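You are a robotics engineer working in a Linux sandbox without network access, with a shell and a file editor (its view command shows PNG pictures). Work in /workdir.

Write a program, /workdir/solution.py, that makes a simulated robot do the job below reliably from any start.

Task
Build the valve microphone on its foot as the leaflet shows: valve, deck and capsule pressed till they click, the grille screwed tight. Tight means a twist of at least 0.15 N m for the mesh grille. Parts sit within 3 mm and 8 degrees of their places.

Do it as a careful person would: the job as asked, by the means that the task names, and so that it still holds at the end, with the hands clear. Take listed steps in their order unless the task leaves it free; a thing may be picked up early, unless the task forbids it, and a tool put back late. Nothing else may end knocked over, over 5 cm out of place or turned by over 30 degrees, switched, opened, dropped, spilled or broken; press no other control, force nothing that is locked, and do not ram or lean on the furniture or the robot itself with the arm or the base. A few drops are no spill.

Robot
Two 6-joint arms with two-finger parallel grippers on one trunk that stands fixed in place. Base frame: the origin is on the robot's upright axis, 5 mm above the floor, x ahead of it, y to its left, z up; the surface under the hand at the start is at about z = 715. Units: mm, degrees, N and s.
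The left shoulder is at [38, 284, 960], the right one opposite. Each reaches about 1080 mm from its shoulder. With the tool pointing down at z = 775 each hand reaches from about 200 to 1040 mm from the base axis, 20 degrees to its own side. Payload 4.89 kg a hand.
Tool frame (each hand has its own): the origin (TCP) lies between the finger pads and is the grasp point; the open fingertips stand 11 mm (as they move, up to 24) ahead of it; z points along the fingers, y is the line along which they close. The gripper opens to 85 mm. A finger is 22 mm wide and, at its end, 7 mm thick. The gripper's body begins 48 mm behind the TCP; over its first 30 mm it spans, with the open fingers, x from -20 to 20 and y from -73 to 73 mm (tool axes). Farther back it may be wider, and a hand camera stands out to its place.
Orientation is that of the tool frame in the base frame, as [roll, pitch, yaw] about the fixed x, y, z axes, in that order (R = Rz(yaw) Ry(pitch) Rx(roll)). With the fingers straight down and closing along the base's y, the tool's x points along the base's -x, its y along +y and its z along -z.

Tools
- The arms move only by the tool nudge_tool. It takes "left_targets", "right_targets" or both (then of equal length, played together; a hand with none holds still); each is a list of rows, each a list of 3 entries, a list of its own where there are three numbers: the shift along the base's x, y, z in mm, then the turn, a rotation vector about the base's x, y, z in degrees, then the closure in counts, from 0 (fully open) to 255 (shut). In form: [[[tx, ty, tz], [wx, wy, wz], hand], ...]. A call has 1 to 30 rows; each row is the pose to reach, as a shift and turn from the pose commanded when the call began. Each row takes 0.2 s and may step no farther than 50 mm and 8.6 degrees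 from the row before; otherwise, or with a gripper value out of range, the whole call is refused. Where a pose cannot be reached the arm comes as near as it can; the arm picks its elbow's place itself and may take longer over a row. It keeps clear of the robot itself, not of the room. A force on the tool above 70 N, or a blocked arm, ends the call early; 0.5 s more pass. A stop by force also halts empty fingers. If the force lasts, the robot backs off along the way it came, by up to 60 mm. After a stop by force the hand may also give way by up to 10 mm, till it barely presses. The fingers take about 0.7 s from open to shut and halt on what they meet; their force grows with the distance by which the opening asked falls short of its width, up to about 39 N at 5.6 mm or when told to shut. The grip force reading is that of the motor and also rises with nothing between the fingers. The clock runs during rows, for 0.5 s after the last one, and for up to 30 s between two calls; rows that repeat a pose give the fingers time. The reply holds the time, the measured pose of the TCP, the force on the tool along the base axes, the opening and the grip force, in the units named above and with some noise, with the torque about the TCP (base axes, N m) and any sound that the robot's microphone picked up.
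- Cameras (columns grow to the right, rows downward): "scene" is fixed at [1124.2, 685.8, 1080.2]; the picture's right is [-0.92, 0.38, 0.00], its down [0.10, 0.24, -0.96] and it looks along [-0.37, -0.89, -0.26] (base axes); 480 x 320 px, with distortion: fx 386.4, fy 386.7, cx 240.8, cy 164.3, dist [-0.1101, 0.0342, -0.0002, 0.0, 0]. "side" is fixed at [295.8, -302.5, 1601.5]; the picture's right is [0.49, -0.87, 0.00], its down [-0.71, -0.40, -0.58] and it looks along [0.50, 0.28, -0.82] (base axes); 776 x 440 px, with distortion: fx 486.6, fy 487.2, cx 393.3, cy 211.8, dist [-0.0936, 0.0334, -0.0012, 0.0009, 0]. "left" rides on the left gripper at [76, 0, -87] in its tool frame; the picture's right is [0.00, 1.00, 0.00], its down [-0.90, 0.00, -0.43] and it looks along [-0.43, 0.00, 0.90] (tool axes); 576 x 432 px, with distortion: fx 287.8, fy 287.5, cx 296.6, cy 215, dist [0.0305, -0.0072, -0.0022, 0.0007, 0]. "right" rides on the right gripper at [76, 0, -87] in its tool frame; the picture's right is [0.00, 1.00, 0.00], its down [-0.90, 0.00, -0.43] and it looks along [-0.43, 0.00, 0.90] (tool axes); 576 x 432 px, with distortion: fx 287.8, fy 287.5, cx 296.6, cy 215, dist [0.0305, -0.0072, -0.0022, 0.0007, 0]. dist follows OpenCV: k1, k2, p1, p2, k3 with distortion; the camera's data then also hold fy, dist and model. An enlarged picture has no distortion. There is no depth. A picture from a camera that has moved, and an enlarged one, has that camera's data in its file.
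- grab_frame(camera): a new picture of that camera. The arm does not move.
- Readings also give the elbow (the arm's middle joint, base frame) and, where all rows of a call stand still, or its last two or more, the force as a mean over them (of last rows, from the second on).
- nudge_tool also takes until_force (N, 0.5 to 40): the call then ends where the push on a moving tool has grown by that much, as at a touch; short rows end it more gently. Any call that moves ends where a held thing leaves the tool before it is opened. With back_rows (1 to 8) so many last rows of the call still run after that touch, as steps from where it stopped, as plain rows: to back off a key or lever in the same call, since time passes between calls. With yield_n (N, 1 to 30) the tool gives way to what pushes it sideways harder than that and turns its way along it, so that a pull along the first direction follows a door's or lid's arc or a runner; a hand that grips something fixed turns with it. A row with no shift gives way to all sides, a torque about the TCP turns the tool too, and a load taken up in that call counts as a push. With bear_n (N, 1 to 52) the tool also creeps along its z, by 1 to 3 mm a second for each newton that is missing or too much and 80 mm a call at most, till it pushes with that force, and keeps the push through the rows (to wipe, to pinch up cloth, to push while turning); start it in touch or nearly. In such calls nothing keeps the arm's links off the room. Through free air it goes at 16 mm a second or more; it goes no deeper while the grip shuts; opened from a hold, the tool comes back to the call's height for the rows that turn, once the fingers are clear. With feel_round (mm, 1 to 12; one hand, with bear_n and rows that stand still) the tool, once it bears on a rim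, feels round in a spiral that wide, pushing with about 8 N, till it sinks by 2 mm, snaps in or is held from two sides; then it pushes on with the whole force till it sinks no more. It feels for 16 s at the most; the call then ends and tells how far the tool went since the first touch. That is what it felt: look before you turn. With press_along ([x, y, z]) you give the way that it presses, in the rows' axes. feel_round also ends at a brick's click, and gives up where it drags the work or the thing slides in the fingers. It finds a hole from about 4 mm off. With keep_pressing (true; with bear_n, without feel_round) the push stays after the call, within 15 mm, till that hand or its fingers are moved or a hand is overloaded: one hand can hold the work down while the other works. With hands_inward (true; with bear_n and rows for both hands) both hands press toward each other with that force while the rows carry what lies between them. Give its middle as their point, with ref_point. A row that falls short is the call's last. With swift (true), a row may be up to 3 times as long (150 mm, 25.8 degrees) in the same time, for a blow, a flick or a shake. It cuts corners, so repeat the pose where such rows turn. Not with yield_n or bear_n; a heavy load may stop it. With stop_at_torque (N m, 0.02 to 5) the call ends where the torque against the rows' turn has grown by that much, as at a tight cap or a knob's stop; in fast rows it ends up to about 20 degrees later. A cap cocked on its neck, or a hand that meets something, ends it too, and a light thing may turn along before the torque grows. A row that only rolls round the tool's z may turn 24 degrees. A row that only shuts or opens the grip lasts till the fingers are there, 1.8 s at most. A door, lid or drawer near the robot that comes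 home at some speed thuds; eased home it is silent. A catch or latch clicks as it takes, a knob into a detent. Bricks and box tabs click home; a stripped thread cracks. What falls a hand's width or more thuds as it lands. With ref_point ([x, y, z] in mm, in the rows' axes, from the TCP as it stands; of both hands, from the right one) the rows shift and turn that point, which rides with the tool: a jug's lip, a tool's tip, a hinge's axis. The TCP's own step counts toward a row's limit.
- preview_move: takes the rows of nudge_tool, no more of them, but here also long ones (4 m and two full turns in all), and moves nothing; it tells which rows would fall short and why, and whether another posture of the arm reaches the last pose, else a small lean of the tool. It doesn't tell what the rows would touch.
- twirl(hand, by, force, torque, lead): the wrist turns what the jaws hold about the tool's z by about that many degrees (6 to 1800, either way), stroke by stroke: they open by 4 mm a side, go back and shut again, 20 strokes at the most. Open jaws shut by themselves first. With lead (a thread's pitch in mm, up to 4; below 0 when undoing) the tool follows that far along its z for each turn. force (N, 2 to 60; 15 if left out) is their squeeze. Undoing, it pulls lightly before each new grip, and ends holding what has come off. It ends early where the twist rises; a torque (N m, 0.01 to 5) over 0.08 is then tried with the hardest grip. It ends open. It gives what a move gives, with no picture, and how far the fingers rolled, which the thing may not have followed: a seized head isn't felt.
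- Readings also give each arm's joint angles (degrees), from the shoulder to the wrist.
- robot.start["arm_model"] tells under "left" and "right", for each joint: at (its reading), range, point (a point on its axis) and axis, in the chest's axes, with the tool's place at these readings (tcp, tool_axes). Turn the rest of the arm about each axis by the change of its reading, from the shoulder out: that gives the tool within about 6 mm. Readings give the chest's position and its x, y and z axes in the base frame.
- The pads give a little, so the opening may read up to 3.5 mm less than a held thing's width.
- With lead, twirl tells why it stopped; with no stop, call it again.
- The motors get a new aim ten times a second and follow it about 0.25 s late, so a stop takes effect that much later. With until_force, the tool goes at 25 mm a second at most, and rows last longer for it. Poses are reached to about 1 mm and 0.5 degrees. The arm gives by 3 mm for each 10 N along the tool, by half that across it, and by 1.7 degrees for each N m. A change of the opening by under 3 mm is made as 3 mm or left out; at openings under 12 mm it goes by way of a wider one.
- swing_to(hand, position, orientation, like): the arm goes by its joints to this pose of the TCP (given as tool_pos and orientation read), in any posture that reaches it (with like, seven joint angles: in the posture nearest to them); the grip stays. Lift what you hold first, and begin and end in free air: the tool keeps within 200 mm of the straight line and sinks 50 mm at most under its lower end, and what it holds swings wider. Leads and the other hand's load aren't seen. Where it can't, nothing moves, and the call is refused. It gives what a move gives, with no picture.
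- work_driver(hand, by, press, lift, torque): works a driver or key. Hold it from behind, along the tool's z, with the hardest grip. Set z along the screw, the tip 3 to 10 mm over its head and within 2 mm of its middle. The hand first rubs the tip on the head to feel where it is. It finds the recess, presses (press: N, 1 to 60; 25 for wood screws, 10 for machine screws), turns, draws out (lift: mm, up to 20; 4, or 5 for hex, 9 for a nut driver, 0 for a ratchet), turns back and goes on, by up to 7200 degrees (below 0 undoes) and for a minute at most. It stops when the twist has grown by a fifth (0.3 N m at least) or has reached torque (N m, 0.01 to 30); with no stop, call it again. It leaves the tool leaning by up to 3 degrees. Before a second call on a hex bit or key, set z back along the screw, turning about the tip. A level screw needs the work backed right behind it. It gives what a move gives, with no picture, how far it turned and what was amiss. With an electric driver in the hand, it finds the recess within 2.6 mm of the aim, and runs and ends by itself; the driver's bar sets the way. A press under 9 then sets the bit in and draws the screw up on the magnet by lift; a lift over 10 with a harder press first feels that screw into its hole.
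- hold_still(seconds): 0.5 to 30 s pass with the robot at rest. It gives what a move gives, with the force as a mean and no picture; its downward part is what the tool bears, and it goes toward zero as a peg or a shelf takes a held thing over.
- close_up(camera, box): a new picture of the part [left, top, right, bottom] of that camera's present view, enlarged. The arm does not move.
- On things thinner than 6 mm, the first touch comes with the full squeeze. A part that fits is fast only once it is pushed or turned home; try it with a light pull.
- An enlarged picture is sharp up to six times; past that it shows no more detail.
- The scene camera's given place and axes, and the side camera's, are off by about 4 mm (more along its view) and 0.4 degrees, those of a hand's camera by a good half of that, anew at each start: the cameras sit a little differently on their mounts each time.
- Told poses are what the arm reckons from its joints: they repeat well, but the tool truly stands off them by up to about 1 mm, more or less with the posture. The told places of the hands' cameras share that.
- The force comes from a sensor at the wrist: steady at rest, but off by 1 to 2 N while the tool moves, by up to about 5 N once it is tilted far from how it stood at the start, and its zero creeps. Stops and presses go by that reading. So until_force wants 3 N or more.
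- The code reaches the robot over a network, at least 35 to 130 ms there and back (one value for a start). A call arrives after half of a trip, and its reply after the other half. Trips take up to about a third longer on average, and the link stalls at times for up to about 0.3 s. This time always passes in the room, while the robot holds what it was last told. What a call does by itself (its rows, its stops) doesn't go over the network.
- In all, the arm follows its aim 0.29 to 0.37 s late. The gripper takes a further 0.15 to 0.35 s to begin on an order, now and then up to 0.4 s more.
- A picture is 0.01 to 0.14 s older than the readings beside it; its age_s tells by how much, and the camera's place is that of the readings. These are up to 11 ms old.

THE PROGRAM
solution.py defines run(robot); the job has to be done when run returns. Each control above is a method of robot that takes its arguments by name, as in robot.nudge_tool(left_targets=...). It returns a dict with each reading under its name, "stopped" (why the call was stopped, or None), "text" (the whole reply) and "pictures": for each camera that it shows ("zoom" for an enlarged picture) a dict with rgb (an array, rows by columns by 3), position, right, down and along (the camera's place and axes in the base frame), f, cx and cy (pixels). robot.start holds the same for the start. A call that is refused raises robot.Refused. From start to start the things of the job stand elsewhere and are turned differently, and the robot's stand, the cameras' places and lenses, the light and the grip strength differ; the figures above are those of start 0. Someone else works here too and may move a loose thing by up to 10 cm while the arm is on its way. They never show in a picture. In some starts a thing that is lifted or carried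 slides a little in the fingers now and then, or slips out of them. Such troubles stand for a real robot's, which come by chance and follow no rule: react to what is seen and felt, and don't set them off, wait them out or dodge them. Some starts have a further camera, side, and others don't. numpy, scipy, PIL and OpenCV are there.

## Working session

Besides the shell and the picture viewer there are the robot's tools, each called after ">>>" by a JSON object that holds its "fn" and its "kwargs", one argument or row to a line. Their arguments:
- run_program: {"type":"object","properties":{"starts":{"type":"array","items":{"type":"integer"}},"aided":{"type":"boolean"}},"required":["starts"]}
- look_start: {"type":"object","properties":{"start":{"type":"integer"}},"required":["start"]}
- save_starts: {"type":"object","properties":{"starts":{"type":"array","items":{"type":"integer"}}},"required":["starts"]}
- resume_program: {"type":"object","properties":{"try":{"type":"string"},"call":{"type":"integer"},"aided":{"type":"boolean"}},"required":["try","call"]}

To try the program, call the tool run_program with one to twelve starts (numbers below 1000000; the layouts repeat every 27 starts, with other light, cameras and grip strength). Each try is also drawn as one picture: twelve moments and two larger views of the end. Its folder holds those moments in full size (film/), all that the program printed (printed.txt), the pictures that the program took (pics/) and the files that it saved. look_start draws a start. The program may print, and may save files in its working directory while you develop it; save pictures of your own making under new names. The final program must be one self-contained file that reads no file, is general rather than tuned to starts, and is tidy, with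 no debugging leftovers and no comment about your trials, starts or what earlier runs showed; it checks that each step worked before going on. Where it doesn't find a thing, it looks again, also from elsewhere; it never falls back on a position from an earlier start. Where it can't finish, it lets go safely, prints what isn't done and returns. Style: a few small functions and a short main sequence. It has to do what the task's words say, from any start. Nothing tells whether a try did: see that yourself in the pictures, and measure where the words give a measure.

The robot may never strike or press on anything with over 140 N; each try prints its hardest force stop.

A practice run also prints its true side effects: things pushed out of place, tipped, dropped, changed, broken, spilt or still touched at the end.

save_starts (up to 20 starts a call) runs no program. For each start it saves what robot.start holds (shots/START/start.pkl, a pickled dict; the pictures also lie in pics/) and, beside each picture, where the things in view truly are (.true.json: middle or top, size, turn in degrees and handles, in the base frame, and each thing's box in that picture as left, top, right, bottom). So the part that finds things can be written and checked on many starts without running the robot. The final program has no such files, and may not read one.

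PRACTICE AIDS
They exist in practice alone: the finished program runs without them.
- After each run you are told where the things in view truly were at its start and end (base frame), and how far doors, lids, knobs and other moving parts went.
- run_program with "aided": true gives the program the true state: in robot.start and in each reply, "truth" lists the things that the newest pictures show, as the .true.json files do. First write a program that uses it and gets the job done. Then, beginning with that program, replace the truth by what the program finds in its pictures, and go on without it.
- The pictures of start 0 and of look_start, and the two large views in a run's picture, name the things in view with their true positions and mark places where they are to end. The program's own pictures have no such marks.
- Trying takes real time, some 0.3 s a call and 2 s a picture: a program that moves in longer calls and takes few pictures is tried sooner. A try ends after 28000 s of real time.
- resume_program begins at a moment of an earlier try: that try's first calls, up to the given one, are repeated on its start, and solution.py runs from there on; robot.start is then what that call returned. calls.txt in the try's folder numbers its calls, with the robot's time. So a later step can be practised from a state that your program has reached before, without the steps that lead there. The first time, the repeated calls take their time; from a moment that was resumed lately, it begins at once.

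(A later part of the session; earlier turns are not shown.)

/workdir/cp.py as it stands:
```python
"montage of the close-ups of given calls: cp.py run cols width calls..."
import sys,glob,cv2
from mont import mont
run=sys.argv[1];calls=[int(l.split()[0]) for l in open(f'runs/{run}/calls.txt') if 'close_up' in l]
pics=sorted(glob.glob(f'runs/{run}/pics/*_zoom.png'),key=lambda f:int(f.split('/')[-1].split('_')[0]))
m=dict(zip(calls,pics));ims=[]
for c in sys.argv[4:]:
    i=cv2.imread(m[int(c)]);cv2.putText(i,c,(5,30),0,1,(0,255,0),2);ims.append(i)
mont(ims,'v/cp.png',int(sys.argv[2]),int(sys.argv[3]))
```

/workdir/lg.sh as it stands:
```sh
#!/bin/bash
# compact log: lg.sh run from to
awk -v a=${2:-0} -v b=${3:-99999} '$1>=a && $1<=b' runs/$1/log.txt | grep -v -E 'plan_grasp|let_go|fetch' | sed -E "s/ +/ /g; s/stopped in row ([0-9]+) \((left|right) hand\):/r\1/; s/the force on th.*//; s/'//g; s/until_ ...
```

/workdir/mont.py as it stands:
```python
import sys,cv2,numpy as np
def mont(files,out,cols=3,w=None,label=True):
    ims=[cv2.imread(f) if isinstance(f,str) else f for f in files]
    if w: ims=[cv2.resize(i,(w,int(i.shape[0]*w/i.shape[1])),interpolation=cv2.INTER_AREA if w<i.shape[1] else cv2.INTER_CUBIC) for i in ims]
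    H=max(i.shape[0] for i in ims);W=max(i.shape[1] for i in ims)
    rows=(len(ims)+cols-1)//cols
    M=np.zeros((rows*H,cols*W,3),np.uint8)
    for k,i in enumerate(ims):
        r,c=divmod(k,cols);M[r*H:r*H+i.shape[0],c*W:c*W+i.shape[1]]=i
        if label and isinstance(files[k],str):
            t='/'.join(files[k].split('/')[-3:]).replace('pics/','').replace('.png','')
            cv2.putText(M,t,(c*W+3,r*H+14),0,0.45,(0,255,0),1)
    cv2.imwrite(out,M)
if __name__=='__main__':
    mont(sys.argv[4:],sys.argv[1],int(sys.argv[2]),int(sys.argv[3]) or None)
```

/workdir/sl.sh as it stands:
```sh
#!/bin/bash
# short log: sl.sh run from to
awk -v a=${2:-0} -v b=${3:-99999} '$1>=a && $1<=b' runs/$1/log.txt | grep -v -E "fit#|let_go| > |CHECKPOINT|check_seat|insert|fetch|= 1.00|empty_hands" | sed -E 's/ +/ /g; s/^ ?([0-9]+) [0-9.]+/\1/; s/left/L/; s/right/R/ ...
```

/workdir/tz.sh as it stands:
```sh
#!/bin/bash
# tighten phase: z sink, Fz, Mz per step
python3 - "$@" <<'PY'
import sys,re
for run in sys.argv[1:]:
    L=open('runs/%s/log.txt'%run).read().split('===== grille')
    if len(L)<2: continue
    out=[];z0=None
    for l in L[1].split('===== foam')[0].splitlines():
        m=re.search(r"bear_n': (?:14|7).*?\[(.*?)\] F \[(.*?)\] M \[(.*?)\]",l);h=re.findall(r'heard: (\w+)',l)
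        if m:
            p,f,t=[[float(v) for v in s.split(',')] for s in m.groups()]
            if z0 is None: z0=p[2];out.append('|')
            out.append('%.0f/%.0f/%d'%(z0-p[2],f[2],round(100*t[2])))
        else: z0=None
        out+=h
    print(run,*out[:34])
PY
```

>>> {"fn": "run_program", "kwargs": {
  "starts": [75,49,99,100,101,102,103,104,105,106]
}}

```text
start 75: the program ran to its end; ended at 908 s after 542 calls; force stops 0; side effects: none; picture: runs/100_start75/film.png
truly, at the start (base frame, mm): transformer can middle [1054.0, 147.0, 736.0], turned 12.0 degrees; round circuit card middle [890.0, 286.0, 732.0], turned 121.0 degrees; trim ring middle [697.0, 135.0, 727.0], turned 63.0 degrees; body tube middle [668.0, 10.0, 757.0], turned 131.0 degrees; foam windscreen middle [882.0, 20.0, 752.0], turned -135.0 degrees; miniature valve middle [931.0, 221.0, 748.0], turned -135.0 degrees; capsule deck middle [774.0, 212.0, 731.0], turned -50.0 degrees; microphone capsule middle [918.0, 59.0, 735.0], turned 38.0 degrees; mesh grille middle [759.0, 22.0, 751.0], turned 36.0 degrees; coiled lead middle [865.0, -400.0, 1123.0], turned -45.0 degrees; yellow duster middle [765.0, -204.0, 731.0], its own corners [[700.0, -272.0, 714.0], [763.0, -186.0, 714.0], [880.0, -183.0, 714.0], [754.0, -308.0, 714.0]], 30% lying open
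truly, at the end (base frame, mm): transformer can middle [863.0, 151.0, 788.0], turned 62.0 degrees; round circuit card middle [863.0, 151.0, 807.0], turned 45.0 degrees; trim ring middle [863.0, 151.0, 776.0], turned -42.0 degrees; body tube middle [863.0, 151.0, 824.0], turned 131.0 degrees; foam windscreen middle [863.0, 151.0, 909.0], turned -139.0 degrees; miniature valve middle [863.0, 151.0, 826.0], turned -168.0 degrees; capsule deck middle [863.0, 151.0, 867.0], turned -135.0 degrees; microphone capsule middle [863.0, 151.0, 879.0], turned 15.0 degrees; mesh grille middle [863.0, 151.0, 894.0], turned -63.0 degrees; coiled lead middle [865.0, -400.0, 1123.0], turned -45.0 degrees
built 9 t 908.5 real 1130 gril@410 foam@508 MB 260

start 49: the program ran to its end; ended at 1072 s after 703 calls; force stops 0; side effects: none; picture: runs/100_start49/film.png
truly, at the start (base frame, mm): transformer can middle [1027.0, -337.0, 736.0], turned 150.0 degrees; round circuit card middle [998.0, -210.0, 732.0], turned -13.0 degrees; trim ring middle [742.0, -115.0, 730.0], turned 77.0 degrees; body tube middle [540.0, -266.0, 766.0], turned 144.0 degrees; foam windscreen middle [714.0, -404.0, 762.0], turned 175.0 degrees; miniature valve middle [912.0, -317.0, 758.0], turned 175.0 degrees; capsule deck middle [974.0, -468.0, 745.0], turned 180.0 degrees; microphone capsule middle [836.0, -177.0, 734.0], turned -87.0 degrees; mesh grille middle [597.0, -365.0, 761.0], turned -97.0 degrees; yellow duster middle [471.0, -458.0, 742.0], its own corners [[378.0, -450.0, 726.0], [484.0, -445.0, 726.0], [561.0, -533.0, 726.0], [384.0, -516.0, 726.0]], 30% lying open; coiled lead middle [383.0, -660.0, 1135.0], turned -95.0 degrees; microphone foot middle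 [808.0, -308.0, 802.0], turned 175.0 degrees; microphone job board middle [805.0, -332.0, 730.0], turned 175.0 degrees
truly, at the end (base frame, mm): transformer can middle [807.0, -307.0, 796.0], turned 143.0 degrees; round circuit card middle [807.0, -308.0, 814.0], turned -6.0 degrees; trim ring middle [807.0, -307.0, 784.0], turned 78.0 degrees; body tube middle [807.0, -308.0, 831.0], turned 147.0 degrees; foam windscreen middle [808.0, -308.0, 912.0], turned -1.0 degrees; miniature valve middle [807.0, -308.0, 832.0], turned -128.0 degrees; capsule deck middle [808.0, -308.0, 871.0], turned 174.0 degrees; microphone capsule middle [808.0, -308.0, 883.0], turned -91.0 degrees; mesh grille middle [808.0, -308.0, 897.0], turned 58.0 degrees; coiled lead middle [383.0, -660.0, 1135.0], turned -95.0 degrees; yellow duster middle [471.0, -458.0, 742.0], its own corners [[378.0, -450.0, 726.0], [484.0, -445.0, 726.0], [561.0, -533.0, 726.0], [384.0, -516.0, 726.0]], 30% lying open
Mishap: the foam is not on the foot
Mishap: stopped in row 12 (right hand): the arm was blocked (forearm on something outside); the commanded pose is now the measured one
Mishap: stopped in row 3 (right hand): the arm was blocked; the commanded pose is now the measured one
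Mishap: the foam is not on the foot
built 9 t 1071.7 real 1385 gril@368 foam@457 MB 286

start 99: the program ran to its end; ended at 971 s after 534 calls; force stops 0; side effects: none; picture: runs/100_start99/film.png
truly, at the start (base frame, mm): transformer can middle [939.0, 426.0, 735.0], turned -139.0 degrees; round circuit card middle [1023.0, 396.0, 731.0], turned -67.0 degrees; trim ring middle [698.0, 152.0, 740.0], turned -155.0 degrees; body tube middle [658.0, 71.0, 766.0], turned 42.0 degrees; foam windscreen middle [874.0, 33.0, 761.0], turned -39.0 degrees; miniature valve middle [959.0, 273.0, 758.0], turned -138.0 degrees; capsule deck middle [1053.0, 319.0, 744.0], turned 60.0 degrees; microphone capsule middle [851.0, 366.0, 734.0], turned -58.0 degrees; mesh grille middle [733.0, 41.0, 760.0], turned -139.0 degrees; coiled lead middle [855.0, -351.0, 1134.0], turned -48.0 degrees; yellow duster middle [765.0, -151.0, 742.0], its own corners [[696.0, -215.0, 725.0], [764.0, -133.0, 725.0], [881.0, -135.0, 725.0], [749.0, -254.0, 725.0]], 30% lying open
truly, at the end (base frame, mm): transformer can middle [879.0, 199.0, 796.0], turned 161.0 degrees; round circuit card middle [879.0, 199.0, 814.0], turned -138.0 degrees; trim ring middle [879.0, 199.0, 784.0], turned -125.0 degrees; body tube middle [879.0, 199.0, 831.0], turned 33.0 degrees; foam windscreen middle [879.0, 199.0, 913.0], turned -32.0 degrees; miniature valve middle [879.0, 199.0, 833.0], turned -84.0 degrees; capsule deck middle [879.0, 200.0, 872.0], turned 41.0 degrees; microphone capsule middle [879.0, 200.0, 883.0], turned -57.0 degrees; mesh grille middle [879.0, 200.0, 898.0], turned 92.0 degrees; coiled lead middle [855.0, -351.0, 1134.0], turned -48.0 degrees
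built 9 t 970.8 real 1268 gril@403 foam@499 MB 257

start 100: the program ran to its end; ended at 953 s after 605 calls; force stops 0; side effects: none; picture: runs/100_start100/film.png
truly, at the start (base frame, mm): transformer can middle [999.0, 49.0, 736.0], turned -40.0 degrees; round circuit card middle [992.0, 118.0, 730.0], turned 118.0 degrees; trim ring middle [604.0, -100.0, 727.0], turned -151.0 degrees; body tube middle [665.0, -37.0, 768.0], turned -175.0 degrees; foam windscreen middle [792.0, -172.0, 751.0], turned 122.0 degrees; miniature valve middle [871.0, 70.0, 748.0], turned -128.0 degrees; capsule deck middle [763.0, 116.0, 729.0], turned -132.0 degrees; microphone capsule middle [898.0, -125.0, 735.0], turned -66.0 degrees; mesh grille middle [647.0, -196.0, 744.0], turned 44.0 degrees; yellow duster middle [750.0, -379.0, 731.0], its own corners [[693.0, -454.0, 714.0], [746.0, -361.0, 714.0], [862.0, -344.0, 714.0], [752.0, -483.0, 714.0]], 30% lying open; microphone foot middle [805.0, -14.0, 793.0], turned -128.0 degrees; microphone job board middle [826.0, -30.0, 719.0], turned -128.0 degrees
truly, at the end (base frame, mm): transformer can middle [805.0, -15.0, 787.0], turned 54.0 degrees; round circuit card middle [806.0, -15.0, 806.0], turned 52.0 degrees; trim ring middle [805.0, -15.0, 775.0], turned 121.0 degrees; body tube middle [805.0, -15.0, 823.0], turned -165.0 degrees; foam windscreen middle [806.0, -15.0, 908.0], turned 125.0 degrees; miniature valve middle [806.0, -15.0, 825.0], turned 147.0 degrees; capsule deck middle [805.0, -15.0, 865.0], turned -127.0 degrees; microphone capsule middle [805.0, -15.0, 877.0], turned -64.0 degrees; mesh grille middle [805.0, -15.0, 892.0], turned -143.0 degrees
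Mishap: the can slipped out of the fingers
built 9 t 953.2 real 1219 gril@472 foam@572 MB 279

start 101: the program ran to its end; ended at 995 s after 560 calls; force stops 0; side effects: none; picture: runs/100_start101/film.png
truly, at the start (base frame, mm): transformer can middle [778.0, 280.0, 739.0], turned -68.0 degrees; round circuit card middle [1105.0, 247.0, 748.0], turned -115.0 degrees; trim ring middle [809.0, 129.0, 746.0], turned 136.0 degrees; body tube middle [650.0, 228.0, 751.0], turned -139.0 degrees; foam windscreen middle [885.0, 78.0, 766.0], turned -137.0 degrees; miniature valve middle [948.0, 278.0, 763.0], turned -137.0 degrees; capsule deck middle [964.0, 101.0, 750.0], turned -118.0 degrees; microphone capsule middle [974.0, 435.0, 738.0], turned 55.0 degrees; mesh grille middle [713.0, 27.0, 751.0], turned -47.0 degrees; yellow duster middle [763.0, -142.0, 746.0], its own corners [[695.0, -207.0, 729.0], [762.0, -124.0, 729.0], [879.0, -125.0, 729.0], [749.0, -245.0, 729.0]], 30% lying open; coiled lead middle [856.0, -342.0, 1138.0], turned -47.0 degrees; microphone foot middle [874.0, 209.0, 805.0], turned -137.0 degrees; microphone job board middle [891.0, 191.0, 735.0], turned -137.0 degrees
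truly, at the end (base frame, mm): transformer can middle [873.0, 209.0, 800.0], turned -139.0 degrees; round circuit card middle [873.0, 209.0, 817.0], turned -137.0 degrees; trim ring middle [873.0, 209.0, 788.0], turned 140.0 degrees; body tube middle [874.0, 209.0, 833.0], turned -107.0 degrees; foam windscreen middle [873.0, 209.0, 913.0], turned -136.0 degrees; miniature valve middle [873.0, 209.0, 835.0], turned 167.0 degrees; capsule deck middle [873.0, 209.0, 873.0], turned -138.0 degrees; microphone capsule middle [873.0, 209.0, 884.0], turned 54.0 degrees; mesh grille middle [873.0, 209.0, 898.0], turned -178.0 degrees
built 9 t 995.4 real 1365 gril@415 foam@524 MB 254

start 102: the program ran to its end; ended at 1061 s after 654 calls; force stops 0; side effects: none; picture: runs/100_start102/film.png
truly, at the start (base frame, mm): transformer can middle [1054.0, 147.0, 736.0], turned 12.0 degrees; round circuit card middle [890.0, 286.0, 732.0], turned 121.0 degrees; trim ring middle [697.0, 135.0, 727.0], turned 63.0 degrees; body tube middle [668.0, 10.0, 757.0], turned 131.0 degrees; foam windscreen middle [882.0, 20.0, 752.0], turned -135.0 degrees; miniature valve middle [931.0, 221.0, 748.0], turned -135.0 degrees; capsule deck middle [774.0, 212.0, 731.0], turned -50.0 degrees; microphone capsule middle [918.0, 59.0, 735.0], turned 38.0 degrees; mesh grille middle [759.0, 22.0, 751.0], turned 36.0 degrees; coiled lead middle [865.0, -400.0, 1123.0], turned -45.0 degrees; yellow duster middle [765.0, -204.0, 731.0], its own corners [[700.0, -272.0, 714.0], [763.0, -186.0, 714.0], [880.0, -183.0, 714.0], [754.0, -308.0, 714.0]], 30% lying open
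truly, at the end (base frame, mm): transformer can middle [863.0, 152.0, 788.0], turned 61.0 degrees; round circuit card middle [862.0, 151.0, 807.0], turned 45.0 degrees; trim ring middle [863.0, 151.0, 776.0], turned -34.0 degrees; body tube middle [862.0, 151.0, 824.0], turned 131.0 degrees; foam windscreen middle [862.0, 151.0, 909.0], turned -132.0 degrees; miniature valve middle [862.0, 151.0, 826.0], turned -176.0 degrees; capsule deck middle [862.0, 152.0, 867.0], turned -135.0 degrees; microphone capsule middle [862.0, 152.0, 879.0], turned 17.0 degrees; mesh grille middle [862.0, 152.0, 894.0], turned -63.0 degrees; coiled lead middle [865.0, -400.0, 1123.0], turned -45.0 degrees
Mishap: the card has been moved
built 9 t 1060.5 real 1371 gril@505 foam@621 MB 279

start 103: the program ran to its end; ended at 955 s after 592 calls; force stops 0; side effects: none; picture: runs/100_start103/film.png
truly, at the start (base frame, mm): transformer can middle [1026.0, -338.0, 736.0], turned 151.0 degrees; round circuit card middle [998.0, -210.0, 732.0], turned -13.0 degrees; trim ring middle [742.0, -115.0, 730.0], turned 77.0 degrees; body tube middle [540.0, -266.0, 766.0], turned 144.0 degrees; foam windscreen middle [714.0, -404.0, 762.0], turned 175.0 degrees; miniature valve middle [912.0, -317.0, 758.0], turned 175.0 degrees; capsule deck middle [974.0, -468.0, 745.0], turned 180.0 degrees; microphone capsule middle [836.0, -177.0, 734.0], turned -87.0 degrees; mesh grille middle [597.0, -365.0, 761.0], turned -97.0 degrees; coiled lead middle [383.0, -660.0, 1135.0], turned -95.0 degrees; yellow duster middle [471.0, -458.0, 742.0], its own corners [[378.0, -450.0, 726.0], [484.0, -445.0, 726.0], [561.0, -533.0, 726.0], [384.0, -516.0, 726.0]], 30%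 lying open
truly, at the end (base frame, mm): transformer can middle [808.0, -307.0, 796.0], turned 147.0 degrees; round circuit card middle [807.0, -307.0, 814.0], turned -5.0 degrees; trim ring middle [807.0, -307.0, 784.0], turned 81.0 degrees; body tube middle [807.0, -308.0, 831.0], turned 143.0 degrees; foam windscreen middle [807.0, -308.0, 912.0], turned -161.0 degrees; miniature valve middle [807.0, -307.0, 832.0], turned -132.0 degrees; capsule deck middle [808.0, -308.0, 871.0], turned 175.0 degrees; microphone capsule middle [808.0, -308.0, 883.0], turned -87.0 degrees; mesh grille middle [808.0, -308.0, 897.0], turned 55.0 degrees; coiled lead middle [383.0, -660.0, 1135.0], turned -95.0 degrees; yellow duster middle [471.0, -458.0, 742.0], its own corners [[378.0, -450.0, 726.0], [484.0, -445.0, 726.0], [561.0, -533.0, 726.0], [384.0, -516.0, 726.0]], 30% lying open
Mishap: the deck slipped out of the fingers
built 9 t 954.8 real 1127 gril@477 foam@558 MB 284

start 104: the program ran to its end; ended at 1066 s after 644 calls; force stops 0; side effects: none; picture: runs/100_start104/film.png
truly, at the start (base frame, mm): transformer can middle [714.0, -119.0, 741.0], turned 78.0 degrees; round circuit card middle [870.0, -50.0, 731.0], turned -109.0 degrees; trim ring middle [572.0, -223.0, 733.0], turned -15.0 degrees; body tube middle [554.0, -397.0, 741.0], turned -54.0 degrees; foam windscreen middle [727.0, -345.0, 756.0], turned -141.0 degrees; miniature valve middle [805.0, -155.0, 753.0], turned -141.0 degrees; capsule deck middle [940.0, -126.0, 726.0], turned -62.0 degrees; microphone capsule middle [854.0, -358.0, 727.0], turned 79.0 degrees; mesh grille middle [495.0, -269.0, 748.0], turned 73.0 degrees; yellow duster middle [591.0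, -559.0, 734.0], its own corners [[519.0, -619.0, 718.0], [591.0, -541.0, 718.0], [708.0, -550.0, 718.0], [569.0, -661.0, 718.0]], 30% lying open; coiled lead middle [669.0, -765.0, 1127.0], turned -51.0 degrees; microphone foot middle [728.0, -218.0, 798.0], turned -141.0 degrees; microphone job board middle [742.0, -236.0, 723.0], turned -141.0 degrees
truly, at the end (base frame, mm): transformer can middle [729.0, -218.0, 792.0], turned -152.0 degrees; round circuit card middle [728.0, -217.0, 810.0], turned -141.0 degrees; trim ring middle [729.0, -218.0, 780.0], turned -33.0 degrees; body tube middle [728.0, -218.0, 828.0], turned -88.0 degrees; foam windscreen middle [728.0, -217.0, 912.0], turned -153.0 degrees; miniature valve middle [728.0, -217.0, 829.0], turned -56.0 degrees; capsule deck middle [728.0, -218.0, 870.0], turned -141.0 degrees; microphone capsule middle [728.0, -218.0, 881.0], turned 83.0 degrees; mesh grille middle [728.0, -218.0, 896.0], turned 59.0 degrees; coiled lead middle [669.0, -765.0, 1127.0], turned -51.0 degrees; yellow duster middle [591.0, -559.0, 734.0], its own corners [[519.0, -619.0, 718.0], [591.0, -541.0, 718.0], [708.0, -550.0, 718.0], [569.0, -661.0, 718.0]], 30% lying open
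Mishap: the foam has been moved
built 9 t 1065.5 real 1416 gril@437 foam@522 MB 288

start 105: the program ran to its end; ended at 935 s after 611 calls; force stops 0; side effects: none; picture: runs/100_start105/film.png
truly, at the start (base frame, mm): transformer can middle [813.0, 45.0, 740.0], turned 1.0 degrees; round circuit card middle [799.0, 94.0, 737.0], turned -133.0 degrees; trim ring middle [482.0, -57.0, 735.0], turned -115.0 degrees; body tube middle [569.0, -63.0, 784.0], turned -87.0 degrees; foam windscreen middle [638.0, -172.0, 768.0], turned 173.0 degrees; miniature valve middle [863.0, -65.0, 764.0], turned -179.0 degrees; capsule deck middle [1013.0, 8.0, 739.0], turned 136.0 degrees; microphone capsule middle [824.0, -180.0, 752.0], turned 68.0 degrees; mesh grille middle [525.0, -130.0, 755.0], turned 89.0 degrees; coiled lead middle [377.0, -459.0, 1140.0], turned -89.0 degrees; yellow duster middle [444.0, -249.0, 747.0], its own corners [[350.0, -251.0, 731.0], [455.0, -235.0, 731.0], [541.0, -315.0, 731.0], [363.0, -315.0, 731.0]], 30% lying open; microphone foot middle [762.0, -66.0, 808.0], turned -179.0 degrees; microphone job board middle [763.0, -89.0, 736.0], turned -179.0 degrees
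truly, at the end (base frame, mm): transformer can middle [763.0, -66.0, 802.0], turned 28.0 degrees; round circuit card middle [763.0, -67.0, 820.0], turned -180.0 degrees; trim ring middle [763.0, -66.0, 791.0], turned -119.0 degrees; body tube middle [764.0, -67.0, 837.0], turned -92.0 degrees; foam windscreen middle [764.0, -66.0, 917.0], turned -178.0 degrees; miniature valve middle [763.0, -67.0, 838.0], turned -147.0 degrees; capsule deck middle [763.0, -67.0, 877.0], turned 180.0 degrees; microphone capsule middle [763.0, -67.0, 888.0], turned 47.0 degrees; mesh grille middle [763.0, -67.0, 903.0], turned 173.0 degrees; coiled lead middle [377.0, -459.0, 1140.0], turned -89.0 degrees; yellow duster middle [444.0, -249.0, 747.0], its own corners [[350.0, -251.0, 731.0], [455.0, -235.0, 731.0], [541.0, -315.0, 731.0], [363.0, -315.0, 731.0]], 30% lying open
Mishap: stopped in row 2 (left hand): the force on the tool changed by as much as was asked; the commanded pose now lies on the row's line, as far along as the tool got
Mishap: the capsule has been moved
built 9 t 934.6 real 1147 gril@490 foam@576 MB 284

start 106: the program ran to its end; ended at 1212 s after 709 calls; force stops 0; side effects: none; picture: runs/100_start106/film.png
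truly, at the start (base frame, mm): transformer can middle [923.0, 149.0, 737.0], turned -110.0 degrees; round circuit card middle [755.0, 0.0, 733.0], turned 100.0 degrees; trim ring middle [659.0, -121.0, 726.0], turned 112.0 degrees; body tube middle [793.0, -132.0, 768.0], turned 123.0 degrees; foam windscreen middle [881.0, -160.0, 752.0], turned -136.0 degrees; miniature valve middle [934.0, 44.0, 748.0], turned -136.0 degrees; capsule deck middle [782.0, 73.0, 722.0], turned -65.0 degrees; microphone capsule middle [1007.0, 165.0, 723.0], turned 154.0 degrees; mesh grille middle [648.0, -228.0, 738.0], turned -131.0 degrees; yellow duster middle [761.0, -380.0, 731.0], its own corners [[695.0, -447.0, 714.0], [759.0, -362.0, 714.0], [876.0, -360.0, 714.0], [749.0, -484.0, 714.0]], 30% lying open; coiled lead middle [858.0, -578.0, 1123.0], turned -46.0 degrees; microphone foot middle [863.0, -26.0, 793.0], turned -136.0 degrees; microphone job board middle [881.0, -44.0, 719.0], turned -136.0 degrees
truly, at the end (base frame, mm): transformer can middle [863.0, -26.0, 787.0], turned -54.0 degrees; round circuit card middle [863.0, -26.0, 805.0], turned -136.0 degrees; trim ring middle [863.0, -26.0, 775.0], turned -158.0 degrees; body tube middle [863.0, -26.0, 822.0], turned 126.0 degrees; foam windscreen middle [863.0, -26.0, 904.0], turned -138.0 degrees; miniature valve middle [863.0, -26.0, 823.0], turned -68.0 degrees; capsule deck middle [863.0, -26.0, 863.0], turned 44.0 degrees; microphone capsule middle [863.0, -26.0, 875.0], turned 157.0 degrees; mesh grille middle [863.0, -26.0, 889.0], turned 19.0 degrees
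Mishap: the deck cannot be put there with this grip
Mishap: the fingers missed the capsule
built 9 t 1212.4 real 1627 gril@509 foam@676 MB 285
```

```bash
cd /workdir; for d in runs/100_start*; do echo $d snaps $(grep -o "snap" $d/log.txt | wc -l) pops $(grep -o "heard:[^{]*" $d/log.txt | grep -o pop | wc -l) thud $(grep -c thud $d/log.txt); done; ./tz.sh $(cd runs; ls -d 100_start*) | cut -c1-200; W=190 ./lg.sh 100_start49 457 703 | grep -v "fit_nearby" | head -70
```

```text
runs/100_start100 snaps 3 pops 0 thud 0
runs/100_start101 snaps 3 pops 0 thud 0
runs/100_start102 snaps 4 pops 1 thud 0
runs/100_start103 snaps 4 pops 1 thud 1
runs/100_start104 snaps 4 pops 1 thud 0
runs/100_start105 snaps 4 pops 1 thud 0
runs/100_start106 snaps 4 pops 1 thud 0
runs/100_start49 snaps 4 pops 1 thud 1
runs/100_start75 snaps 4 pops 1 thud 0
runs/100_start99 snaps 3 pops 0 thud 0
100_start100 | 0/8/0 -4/15/9 -4/14/16 -4/14/16 -4/14/18 -4/14/17 -4/14/19 -4/14/19 -4/14/20 -4/14/20 -4/14/20 -4/14/21 -4/14/21 -4/14/20 -3/14/26 -2/14/17 -2/14/12 -1/13/5 0/13/0 -5/15/54
100_start101 | 0/11/-10 2/12/-5 -3/15/0 -2/13/4 -2/13/8 -0/13/9 0/14/7 1/13/13 -4/14/14 -4/14/16 -4/14/17 -4/14/19 -4/14/20 -4/14/20 -4/14/21 -4/14/20 -4/14/21 -4/14/20 -4/14/18 -4/14/20 -3/13/23 -3/1
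100_start102 pop snap | 0/12/-11 2/12/-2 3/12/-9 0/13/-11 1/13/0 3/11/-8 -1/14/5 -0/13/4 0/14/14 1/14/3 1/13/14 1/14/10 1/13/14 2/15/19 2/13/19 2/15/20 2/14/20 2/14/22 2/13/22 2/13/22 2/15/23 2/14/23 
100_start103 | 0/16/11 pop snap | 0/17/18 0/13/18 0/15/18 0/14/33
100_start104 pop snap | 0/14/15 0/14/15 0/15/14 0/14/14 0/14/11 0/14/11 0/14/12 0/14/27 0/13/70
100_start105 pop snap | 0/8/9 3/11/13 -3/14/15 -3/14/16 -3/15/15 -3/14/13 -3/15/18 -3/14/17 -3/13/16 -4/14/18 -3/14/18 -3/14/38
100_start106 pop snap | 0/14/6 2/12/-12 2/14/6 2/7/14 3/13/13 3/13/4 3/14/15 3/14/15 4/15/16 4/15/17 -0/13/17 0/14/19 0/13/20 1/13/16 2/14/13 2/14/16 2/14/11 4/14/-3 4/14/6 4/13/18 1/14/21 1/14/20 1/1
100_start49 pop snap | 0/13/4 0/14/10 0/14/13 0/14/15 1/12/14 2/13/2 4/13/7 -1/15/14 -1/15/14 -1/13/14 -1/15/15 -1/14/16 -1/15/30
100_start75 pop snap | 0/12/-2 2/11/-6 4/12/-9 -1/15/9 -1/13/0 -1/14/11 -1/14/11 -1/14/15 -1/14/14 -1/14/17 -1/13/17 -1/14/16 -1/14/17 -1/14/17 -1/13/16 -1/15/40
100_start99 | 0/13/8 0/14/7 2/13/3 3/12/10 -2/16/13 -2/14/13 -2/14/13 -2/13/13 -2/13/14 -2/15/14 -2/15/13 -2/15/13 -2/16/38
 457 753.5 CHECKPOINT foam MB 250 real 1004
 457 753.5 ===== foam
 457 753.5 examine right foam
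 463 766.0 fit#164 examine foam 2 0.78 [-0.02 -0.01 0.] [-0. 0. -0.] sw 0.07
 463 766.0 pick right foam grip(tilt -8 cost 8) 1.00
 466 773.2 fit#165 pick foam 1 0.89 [-0.31 -0.41 -0.01] [0. -0. -0.] sw 0.16
 466 773.2 fit#167 pick foam 3 0.64 [-0.08 -0.16 -0.27] [0. -0. -0.] sw 0.25
 471 781.4 insert right
 471 781.4 lower right
 475 785.3 fit#168 check_foot foot 1 0.76 [0.3 0.02 0.04] [0. 0. -0.26] sw 0.35
 478 786.5 fit#169 check_foot foot 1 0.79 [-0.07 -0.08 0.03] [0. 0. -0.05] sw 0.59
 480 789.2 > r {uf: 4} [807.5,-308.4,956.3] F [1.2,-0.7,0.8] M [0.02,0.04,-0.02] w 50.0 r5 the force on t
 481 790.5 > heard: thud r {} [807.5,-307.6,956.8] F [0.7,-0.1,0.2] M [0.04,0.08,-0.02] w 55.8 
 484 795.6 check_seat right foam 37.50
 485 795.6 fit#170 check_seat foam 1 0.22 [3.13 -1.44 2.77] [0.06 -2.6 -0.] sw 0.08
 490 806.9 fit#172 check_seat foam 3 0.14 [1.47 -1.08 0.2] [0.87 -1.14 -0.] sw 0.22
 490 806.9 !! Lost the foam is not on the foot 
 490 806.9 empty_hands
 494 811.6 find_parts
 552 856.1 > r {} [696.6,-327.1,1226.5] F [-1.0,-0.6,0.3] M [0.03,-0.15,-0.04] w 85.3 r12 the arm was blocked (forearm on something outside); the commanded pose is now the measured one
 553 859.0 !! Trouble r12 the arm was blocked (forearm on something outside); the commanded pose is now the measured one 
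 553 859.0 empty_hands
 555 860.8 seek_foot right
 556 861.9 > r {} [723.6,-328.2,1208.7] F [-0.8,-0.6,0.0] M [0.05,-0.11,-0.05] w 85.3 r3 the arm was blocked; the commanded pose is now the measured one
 557 862.7 !! Trouble r3 the arm was blocked; the commanded pose is now the measured one 
 557 862.7 empty_hands
 559 864.5 ===== foam
 559 864.5 press right foam
 563 877.6 > r {bear_n: 7} [808.3,-307.8,945.4] F [-1.5,-0.2,7.8] M [0.02,0.01,-0.01] w 0.0 
 564 880.2 > r {bear_n: 5} [808.3,-307.8,945.4] F [-1.2,-0.3,4.1] M [0.03,0.02,-0.02] w 0.0 
 566 883.7 check_seat right foam 2.50
 567 883.7 fit#173 check_seat foam 1 0.24 [0.8 0.08 0.31] [-0.15 -0.02 -0.] sw 0.24
 572 898.1 fit#175 check_seat foam 3 0.15 [-0.3 0.01 3.85] [-2.55 1.1 0.] sw 0.06
 572 898.1 !! Lost the foam is not on the foot 
 572 898.1 empty_hands
 576 903.1 find_parts
 650 957.6 = 1.00
 650 957.6 ===== foam
 650 957.6 examine right foam
 656 981.7 fit#181 examine foam 2 0.85 [0.01 0.01 0.] [0. -0. 0.] sw 0.15
 656 981.7 pick right foam grip(tilt -137 cost 31) 0.00
 659 991.8 fit#182 pick foam 1 0.86 [0.09 -0.18 0.15] [-0. 0. -0.] sw 0.13
 659 991.8 fit#184 pick foam 3 0.84 [0.03 -0.08 0.16] [0. 0.01 0.] sw 0.19
 663 1000.2 set_down right
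 666 1010.8 > r {uf: 3} [706.7,-143.5,759.9] F [1.9,-0.7,-0.3] M [0.15,0.18,0.02] w 48.3 r7 the force on t
 668 1013.7 examine right foam
 673 1023.8 fit#188 examine foam 2 0.77 [0. 0. -0.01] [-0. -0.01 -0.] sw 0.63
 673 1023.8 pick right foam grip(tilt 36 cost 21) 1.00
 677 1035.5 fit#189 pick foam 1 0.78 [0.29 0.28 -0.58] [-0.08 -0.15 -0.] sw 0.61
 677 1035.5 fit#191 pick foam 3 0.66 [0.32 0.13 -0.16] [0.08 -0.35 -0.] sw 0.61
 680 1042.1 > r {} [680.1,-130.0,755.9] F [-1.7,1.1,2.3] M [0.05,0.08,-0.03] w 52.7 r1 the held thing left the tool; the commanded pose is now the measured one
 681 1043.4 > r {} [680.3,-130.0,755.5] F [-1.3,1.0,2.1] M [0.06,0.13,-0.04] w 51.3 r1 the held thing left the tool; the commanded pose is now the measured one
 683 1045.8 insert right
 683 1045.8 lower right
 687 1053.2 fit#192 check_foot foot 1 0.78 [-0.02 -0.11 -0.09] [-0. -0. 0.04] sw 0.01
 690 1054.4 fit#193 check_foot foot 1 0.79 [-0.09 0.01 -0.02] [-0. -0. 0.03] sw -0.14
 692 1057.4 > r {uf: 4} [804.4,-307.6,954.5] F [-1.3,0.1,1.3] M [0.0,-0.06,-0.03] w 56.4 r5 the force on t
 696 1064.0 check_seat right foam 37.50
 697 1064.0 fit#194 check_seat foam 1 0.77 [0.57 0.12 -0.19] [-0.04 -0.06 -0.] sw 0.48
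 697 1064.0 check_seat right foam 2.50
 698 1064.0 fit#195 check_seat foam 1 0.79 [0.16 -0.04 0.23] [-0.01 0.02 -0.] sw 0.57
 698 1064.0 empty_hands
```

```bash
cd /workdir; ./sl.sh 100_start105 | cut -c150-1500; cat src/p5_plan.py src/p7_survey.py
```

```text
examine L can|155 pick L can 45/32 f1|163 lower L|167 = 0.00|169 lower L|174 !! Trouble stopped in row 2 (L hand): the force on the tool changed by as much as was |175 set_down L|182 ===== can|182 examine L can|187 pick L can 0/9 f1|196 lower L|208 way 1 ev 39|208 way -1 ev 33|209 way 1 ev 40|209 way -1 ev 33|210 ===== card|210 examine L card|215 pick L card 0/6 f1|223 lower L|237 ===== valve|237 examine L valve|243 pick L valve 8/9 f1|251 lower L|263 press L valve|273 ===== deck|273 examine L deck|278 pick L deck 36/17 f1|286 show_underside L|290 lower L|309 ===== capsule|309 examine L capsule|315 pick L capsule 22/14 f1|318 !! Lost the capsule has been moved |322 find_parts|397 ===== capsule|397 examine L capsule|402 pick L capsule -36/17 f1|410 lower L|423 press L capsule|434 ===== ring|434 examine L ring|439 pick L ring -137/23 f1|447 lower L|462 ===== tube|462 examine L tube|467 pick L tube 179/9 f1|475 lower L|490 ===== grille|490 examine L grille|495 pick L grille 0/6 f1|503 lower L|519 screw L grille|576 ===== foam|576 examine L foam|583 pick L foam 0/8 f1|591 lower L


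# ---------------------------------------------------------------- keeping clear

LINK_RADII = (62, 62, 64, 46, 46, 46)
MAST_PLACE, MAST_RADIUS = (-55, 0), 25
BOARD_THICKNESS = 12


def robot_balls(side, joints, width, load=None):
    """Centres and radii of the balls that make up an arm, with the points of a load in its tool frame."""
    poses, links = chain(side, joints)
    hand = hand_balls(round(width))
    if load is not None:
        hand = np.vstack([hand, np.c_[load, np.zeros(len(load))]])
    centres, radii = [apply(poses, hand[:, :3])], [hand[:, 3]]
    for ends, radius, count in zip(links, LINK_RADII, (12, 4, 15, 6, 5, 5)):
        centres.append(np.linspace(*ends, count, axis=-2))
        radii.append(np.full(count, radius))
    return np.concatenate(centres, -2), np.concatenate(radii)


def thinned(radii):
    """The indices of all large balls, and of some of the small ones."""
    return np.flatnonzero((radii > 12) | (np.arange(len(radii)) % 7 == 0))


class World:
    """What is known of the bench: its height, the board, the parts and whatever else stands there."""

    def __init__(self, arms):
        self.arms, self.parts, self.scans, self.mishaps, self.uses = arms, {}, [], [], collections.Counter()
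        self.table, self.board, self.clutter, self.margin, self.daring = 850, None, None, 0, 0
        self.builder = self.size = self.ground = None

    @property
    def foot(self):
        return self.parts['foot']

    @property
    def to_do(self):
        return list(SEATS)[len(self.foot.built) if self.parts else 0:]

    def partner(self, arm):
        return self.arms[arm is self.arms[0]]

    def others(self, part):
        """The other parts, beginning with the foot."""
        return [other for other in self.parts.values() if other.name != part.name]

    def beyond_board(self, points):
        pose, half = self.board
        return norm(np.maximum(abs(apply(inv(pose), points)[..., :2]) - half, 0), axis=-1)

    def level(self, points):
        """The height of the table or the board under the points."""
        return self.table + BOARD_THICKNESS * (self.beyond_board(points) == 0)

    def floor(self, points):
        """Distance from the table top and the board."""
        height = points[..., 2] - self.table
        if self.board is None:
            return height
        beyond, above = self.beyond_board(points), height - BOARD_THICKNESS
        return np.minimum(height, np.where(above > 0, np.hypot(beyond, above), np.where(beyond > 0, beyond, above)))

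    def clearance(self, arm, joints, width=None, ignore=()):
        """The least distance from the arm and its load, at these joint angles, to anything else.

        With a width it is the room for close work with that opening: the load is left out, and
        distances count the more, the better the thing's place is known.
        """
        reachable, close = ~np.isnan(joints).any(-1), width is not None
        width, load = (width, None) if close else (arm.width, arm.load)
        centres, radii = robot_balls(arm.side, joints[reachable], width, load)
        exact, rough = (np.where(radii < 4, 5, 2), 0.4) if close else (np.ones(len(radii)), 1)
        gaps = (self.floor(centres) - radii) * exact
        gaps = np.minimum(gaps, norm(centres[..., :2] - MAST_PLACE, axis=-1) - MAST_RADIUS - radii)
        if self.clutter:
            margin = self.margin - self.daring
            gaps = np.minimum(gaps, (self.clutter.distance(centres) - radii - margin) * rough - close)
        for part in self.parts.values():
            if part.name not in ignore and part is not arm.part:
                near = np.nonzero(norm(centres - part.middle, axis=-1) < part.reach + radii + 30)
                gap = (part.distance(centres[near]) - radii[near[1]]) * (exact[near[1]] if part.name == 'foot' else 1)
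                gaps[near] = np.minimum(gaps[near], gap)
        for other in self.arms:
            if other is not arm and other.name not in ignore:
                theirs, sizes = robot_balls(other.side, other.joints, other.width, other.load)
                theirs, sizes = theirs[thinned(sizes)], sizes[thinned(sizes)]
                for k in thinned(radii):
                    gaps[:, k] = np.minimum(gaps[:, k], (cdist(centres[:, k], theirs) - sizes).min(1) - radii[k] - 40)
        result = np.full(reachable.shape, -99.0)
        result[reachable] = gaps.min(-1)
        return result


def joint_line(start, goal):
    return np.linspace(start, goal, int(abs(goal - start) @ (1, 1, 0.7, 0.4, 0.4, 0.2) / 2) + 2)


def detour(arm, pose, k, random):
    """The k-th try at a pose by which to leave or reach this one: above it, anywhere round it, or drawn in."""
    if k <= 5:
        return shift(z=40 * k) @ pose
    out = (pose[:3, 3] - arm_base(arm.side)) * (1, 1, 0)
    move = random.normal(size=3) * 12 * (k % 10) if k % 3 else unit(out) * random.uniform(260, 450) - out
    return shift(*move + UP * random.uniform(0, 200)) @ pose


def route(world, arm, goal):
    """Joint angles along a clear way to the goal pose: straight, or over things, or by a detour."""
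    start, end = arm.joints, joints_for(arm.side, goal, leeway=4)
    if np.isnan(end).any():
        raise NoWay('a pose is out of reach')
    margins = world.clearance(arm, np.array([start, end])) - 1
    random = np.random.default_rng(0)
    for k in range(300):
        detours = [detour(arm, pose, k, random) for pose in (arm.pose, goal)]
        corners = [start, *(q for q in joints_for(arm.side, np.array(detours)) if k and not np.isnan(q).any()), end]
        way = np.vstack([joint_line(a, b) for a, b in zip(corners, corners[1:])])
        gained = 1.3 * np.arange(len(way))
        wanted = np.minimum(20 - k / 22, np.minimum(margins[0] + gained, margins[1] + gained[::-1]))
        if all((world.clearance(arm, way[::n]) > wanted[::n]).all() for n in (7, 1)):
            return way
    raise NoWay('no clear way for the %s arm' % arm.name)


def waypoints(arm, way):
    """Tool poses along these joint angles, as far apart as the arm can follow in one row."""
    joints = np.vstack([way[0], *(np.linspace(a, b, 4)[1:] for a, b in zip(way, way[1:]))])
    poses, kept = chain(arm.side, joints)[0], [0]
    for k in range(1, len(poses) - 1):
        move, rotation = difference(poses[kept[-1]], poses[k + 1])
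        if norm(move) > 42 or norm(rotation) > 8 or abs(joints[k + 1] - joints[kept[-1]]).max() > 11:
            kept.append(k)
    return list(poses[kept])


def travel(world, arm, goal):
    """Take the tool to the goal through free air; if it meets something, go back and allow more room."""
    rows = waypoints(arm, route(world, arm, goal))
    reply = arm.follow(rows[1:] + [goal, goal])
    if re.search('blocked|force', reply['stopped'] or ''):
        reached = np.argmin([norm(np.concatenate(difference(row, arm.pose))) for row in rows])
        arm.follow(rows[max(reached - 1, 0)::-1])
        world.margin += 10
    unhindered(reply)


def visit(world, arm, poses):
    """Go to each of the poses to which there is a way."""
    for pose in poses:
        with contextlib.suppress(NoWay):
            travel(world, arm, pose)
            yield pose


def viewpoints(world, arm, point, distances, count, pitches=(-12, 0, 12), leans=(0, 12, 24, 36), room=35):
    """Tool poses from which the hand's camera sees the point, from sides that differ as much as they can."""
    sideways = unit(np.cross(point - arm_base(arm.side), UP))
    fan = [turn(z=angle)[:3, :3] @ sideways * lean for lean in leans for angle in (0, 50, -50)[:3 if lean > 20 else 1]]
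    axes = (np.array([turn(*lean) for lean in fan])[:, None, None]
            @ np.array([turn(z=yaw) for yaw in range(-135, 136, 15)])[:, None]
            @ np.array([turn(y=-pitch) @ DOWN for pitch in pitches])).reshape(-1, 4, 4)
    sight = arm.eye[:3, :3] @ unit(np.array([0, -0.2, 1]))
    poses = np.vstack([shift(*point) @ axes @ shift(*-arm.eye[:3, 3] - d * sight) for d in distances])
    ways = poses[:, :3, :3] @ sight
    usable = (ways[:, 2] < -0.8) | (min(pitches) > 45)
    usable[usable] = world.clearance(arm, joints_for(arm.side, poses[usable])) > room
    poses, ways, chosen = poses[usable], ways[usable], []
    marks = np.c_[ways, 0.25 * poses[:, :3, 0]]
    gaps = 1 - norm(ways - ways.sum(0) / max(len(ways), 1), axis=1)
    for _ in range(min(count, len(poses))):
        distance = norm(marks - marks[gaps.argmax()], axis=1)
        chosen.append(poses[gaps.argmax()])
        gaps = distance if len(chosen) == 1 else np.minimum(gaps, distance)
    return chosen


# ---------------------------------------------------------------- the survey

def scan(world, arm, spread=50):
    """Measure what the hand's camera sees, by two small moves toward the other arm and upward."""
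    start, views = arm.pose, [arm.look()]
    across = start[:3, 1] * np.sign(start[:3, 1] @ (-0.5, -arm.side, 0))
    for move in (across, across / 2 - 0.9 * (start @ arm.eye)[:3, 1]):
        arm.go(shift(*move * spread) @ start)
        views.append(arm.look())
    world.scans.append(Scan(views, world.arms))
    arm.go(start)


def redraw(world):
    """Map what the scans show besides the known parts."""
    for seen, part in itertools.product(world.scans, world.parts.values()):
        seen.points = seen.points[part.distance(seen.points) > 30]
    points = cloud(world.scans)
    if world.board is None:
        world.table = table_height(points)
    world.clutter = Clutter(points, world.table, world.scans)


def draw_back(arm):
    """Take the hand a little toward the arm's base: the one way that is sure to be free."""
    out = (arm.pose[:3, 3] - arm_base(arm.side)) * (1, 1, 0)
    arm.go(shift(*-unit(out) * np.clip(norm(out) - 280, 0, 60)) @ arm.pose, mm=12)


def map_bench(world):
    """Look round with the wrists alone, before the arms are moved through unknown space."""
    for arm in world.arms:
        draw_back(arm)
        home = arm.joints
        looks = [(*home[:3], home[1] + home[2] + raised, 90 + inward, -rolled)
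                 for raised, inward, rolled in ((0, 0, 0), (22, 10, 20), (45, 42, 35))]
        for _ in visit(world, arm, chain(arm.side, np.array(looks))[0]):
            scan(world, arm)
        travel(world, arm, chain(arm.side, home)[0])
    redraw(world)


def map_towers(world):
    """Let the arm with more room look at what towers over the bench, before and after the other arm draws back."""
    towers = world.clutter.towers
    gaps = np.array([norm(towers - chain(arm.side, arm.joints)[1][2][1][:2], axis=1) for arm in world.arms])
    arm, tower = world.arms[gaps.min(1).argmax()], np.r_[towers[gaps.min(0).argmin()], 1200]
    for count in (2, 3):
        for _ in visit(world, arm, viewpoints(world, arm, tower, (480, 560, 640), count, (70, 85), (0,), 90)):
            scan(world, arm, 65)
        redraw(world)
        for each in (arm, world.partner(arm)):
            park(world, each, tower)


def park(world, arm, point):
    """Draw the arm back to where it has room, and is out of the other arm's way to the point."""
    poses = np.array([frame((x, arm.side * y, z)) @ DOWN for x in (260, 320, 400, 480) for y in range(50, 501, 50)
                      for z in (1100, 1200) if norm((x, y) - arm_base(1)[:2]) > 255])
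    joints, way = joints_for(arm.side, poses), np.linspace(arm_base(-arm.side), point, 30)[:, None, :2]
    merit = (6 * np.minimum(world.clearance(arm, joints, ignore=SIDES), 80)
             + np.minimum(norm(poses[:, :2, 3] - way, axis=2).min(0), 500)
             - 0.2 * norm(poses[:, :3, 3] - arm.pose[:3, 3], axis=1) - np.nan_to_num(abs(joints - arm.joints)[:, 0]))
    if not any(norm(np.concatenate(difference(arm.pose, pose))) < 5 for pose in poses[merit > merit.max() - 40]):
        next(visit(world, arm, poses[np.argsort(-merit)[:12]]), None)


def views_of(world, arm, point, radius, distances, count, room=35):
    """Enlarged pictures of what lies round a point, from several sides."""
    poses = viewpoints(world, arm, point, distances, count, room=room)
    return [arm.look(point, radius) for _ in visit(world, arm, poses)]


def find_foot(world):
    """Find the foot, choose the arm that builds on it, and measure the foot and that arm's camera together."""
    views = [seen.view for seen in world.scans if seen.view.pose[2, 2] < -0.5]
    places = grid(480, 80) + (780, 0, world.table + 14)
    for foot in likely_feet(views, places[abs(places[:, 0] - 780) < 250]):
        for arm in world.arms:
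            park(world, arm, foot.middle)
        arm = max(world.arms, key=lambda arm: len(viewpoints(world, arm, foot.middle, [290], 999)) + 6 * arm.side)
        views = views_of(world, arm, foot.middle, 100, [290], 4)
        if len(views) > 2 and locate(foot, views, [5, 5, 5, 0.01, 0.01, 3, 0.01], width=85, slack=15, reaches=(2, 1)):
            foot = spun(foot, views)
            eye = arm.eye
            for _ in range(2):
                foot, support = calibrate_on_foot(arm, foot, views)
            if support > 0.6:
                world.parts['foot'], world.builder, world.size = foot, arm, foot.size
                return
            arm.eye = eye
    raise Trouble('the foot was not found')


def seek_foot(world, arm):
    """Find the foot again after it has been moved."""
    foot, others = world.foot, world.others(world.foot)
    views = views_of(world, arm, foot.middle, 190, [400], 3)
    moves = grid(130, 2.6)
    moves[:, 2] = world.level(foot.middle + moves) - foot.pose[2, 3]
    foot = spun(slide(foot, views, moves), views)
    views = views_of(world, arm, foot.middle, foot.reach + 10, (290, 340), 3)
    locate(foot, views, [5, 5, 2, 0.01, 0.01, 3, 0.01], hiders=others, width=arm.width, slack=8, reaches=(2, 1))
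    foot = spun(foot, views)
    if locate(foot, views, [2, 2, 1, 0.01, 0.01, 3, 0.01], hiders=others, width=arm.width) < 0.45:
        raise Trouble('the foot was not found again')
    world.parts['foot'] = foot


def find_parts(world, wanted):
    """Seek all loose parts over the board, then farther round while any of the wanted ones is missing."""
    foot, builder, views = world.foot, world.builder, []
    middle = world.board[0] if world.board else foot.pose
    rounds = [(builder, [(-140, 0, 0), (150, 0, 0)], 3, 200),
              (builder, [(-260, -150, 0), (-260, 150, 0), (280, 150, 0), (280, -150, 0)], 2, 400),
              (world.partner(builder), [(-200, 0, 0), (200, 0, 0)], 3, 400)]
    last_seen = [world.parts[name].middle for name in wanted if name in world.parts]
    for arm, spots, count, margin in rounds:
        park(world, world.partner(arm), foot.middle)
        for spot in [*apply(middle, np.array(spots)), *last_seen[:not views]]:
            views += [arm.look_closely() for _ in visit(world, arm, viewpoints(world, arm, spot, [400], count))]
        if world.board is None:
            world.board, world.table = find_board(foot, views), foot.pose[2, 3] - BOARD_THICKNESS
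        places, known, world.parts = foot.pose[:3, 3] + grid(600, 100), world.parts, {'foot': foot}
        recognise(world, world.to_do + ['holder'], views, places[world.beyond_board(places) < margin])
        missing = [name for name in wanted if name not in world.parts]
        world.parts = {**known, **world.parts}
        if not missing:
            break
    redraw(world)
    return not missing


def survey(world):
    for arm in world.arms:
        calibrate_by_pads(arm)
    map_bench(world)
    if len(world.clutter.towers):
        map_towers(world)
    find_foot(world)
    find_parts(world, SEATS)
    pose, half = world.board
    known = [*apply(pose, grid(1, 2) * (*half, 0)), *(part.middle for part in world.parts.values())]
    world.ground = cv2.convexHull(np.float32(known)[:, :2].copy())
```

```bash
cd /workdir; python3 cp.py 100_start49 4 330 470 474 475 477 478 485 488 490; grep -E "uf|until_force" runs/100_start103/log.txt | tail -3 | cut -c1-150; sed -n 545,558p runs/100_start49/calls.txt | cut -c1-160
```

```text
 536  869.4   > r {'until_force': 4} [807.3, -306.9, 943.5] F [0.5, -0.5, 0.4] M [0.02, 0.13, 0.02] w 31.2 stopped in row 9 (right hand): the force on
 581  938.5    > r {'until_force': 4} [806.9, -305.3, 955.6] F [0.4, -0.7, -0.6] M [0.07, 0.04, 0.0] w 57.3 stopped in row 5 (right hand): the force o
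 583  942.4   > r {'until_force': 4} [806.9, -305.2, 940.0] F [0.9, -1.6, 0.0] M [0.26, 0.08, 0.01] w 56.9 stopped in row 9 (right hand): the force on
545 851.9 s close_up
546 852.0 s close_up
547 852.0 s close_up
548 852.1 s close_up
549 852.2 s close_up
550 852.3 s close_up
551 852.4 s close_up
552 856.1 s nudge_tool
553 859.0 s nudge_tool
554 860.0 s nudge_tool
555 860.8 s nudge_tool
556 861.9 s nudge_tool
557 862.7 s nudge_tool
558 863.6 s nudge_toolTraceback (most recent call last):
  File "/workdir/cp.py", line 8, in <module>
    i=cv2.imread(m[int(c)]);cv2.putText(i,c,(5,30),0,1,(0,255,0),2);ims.append(i)
                 ~^^^^^^^^
KeyError: 488
```

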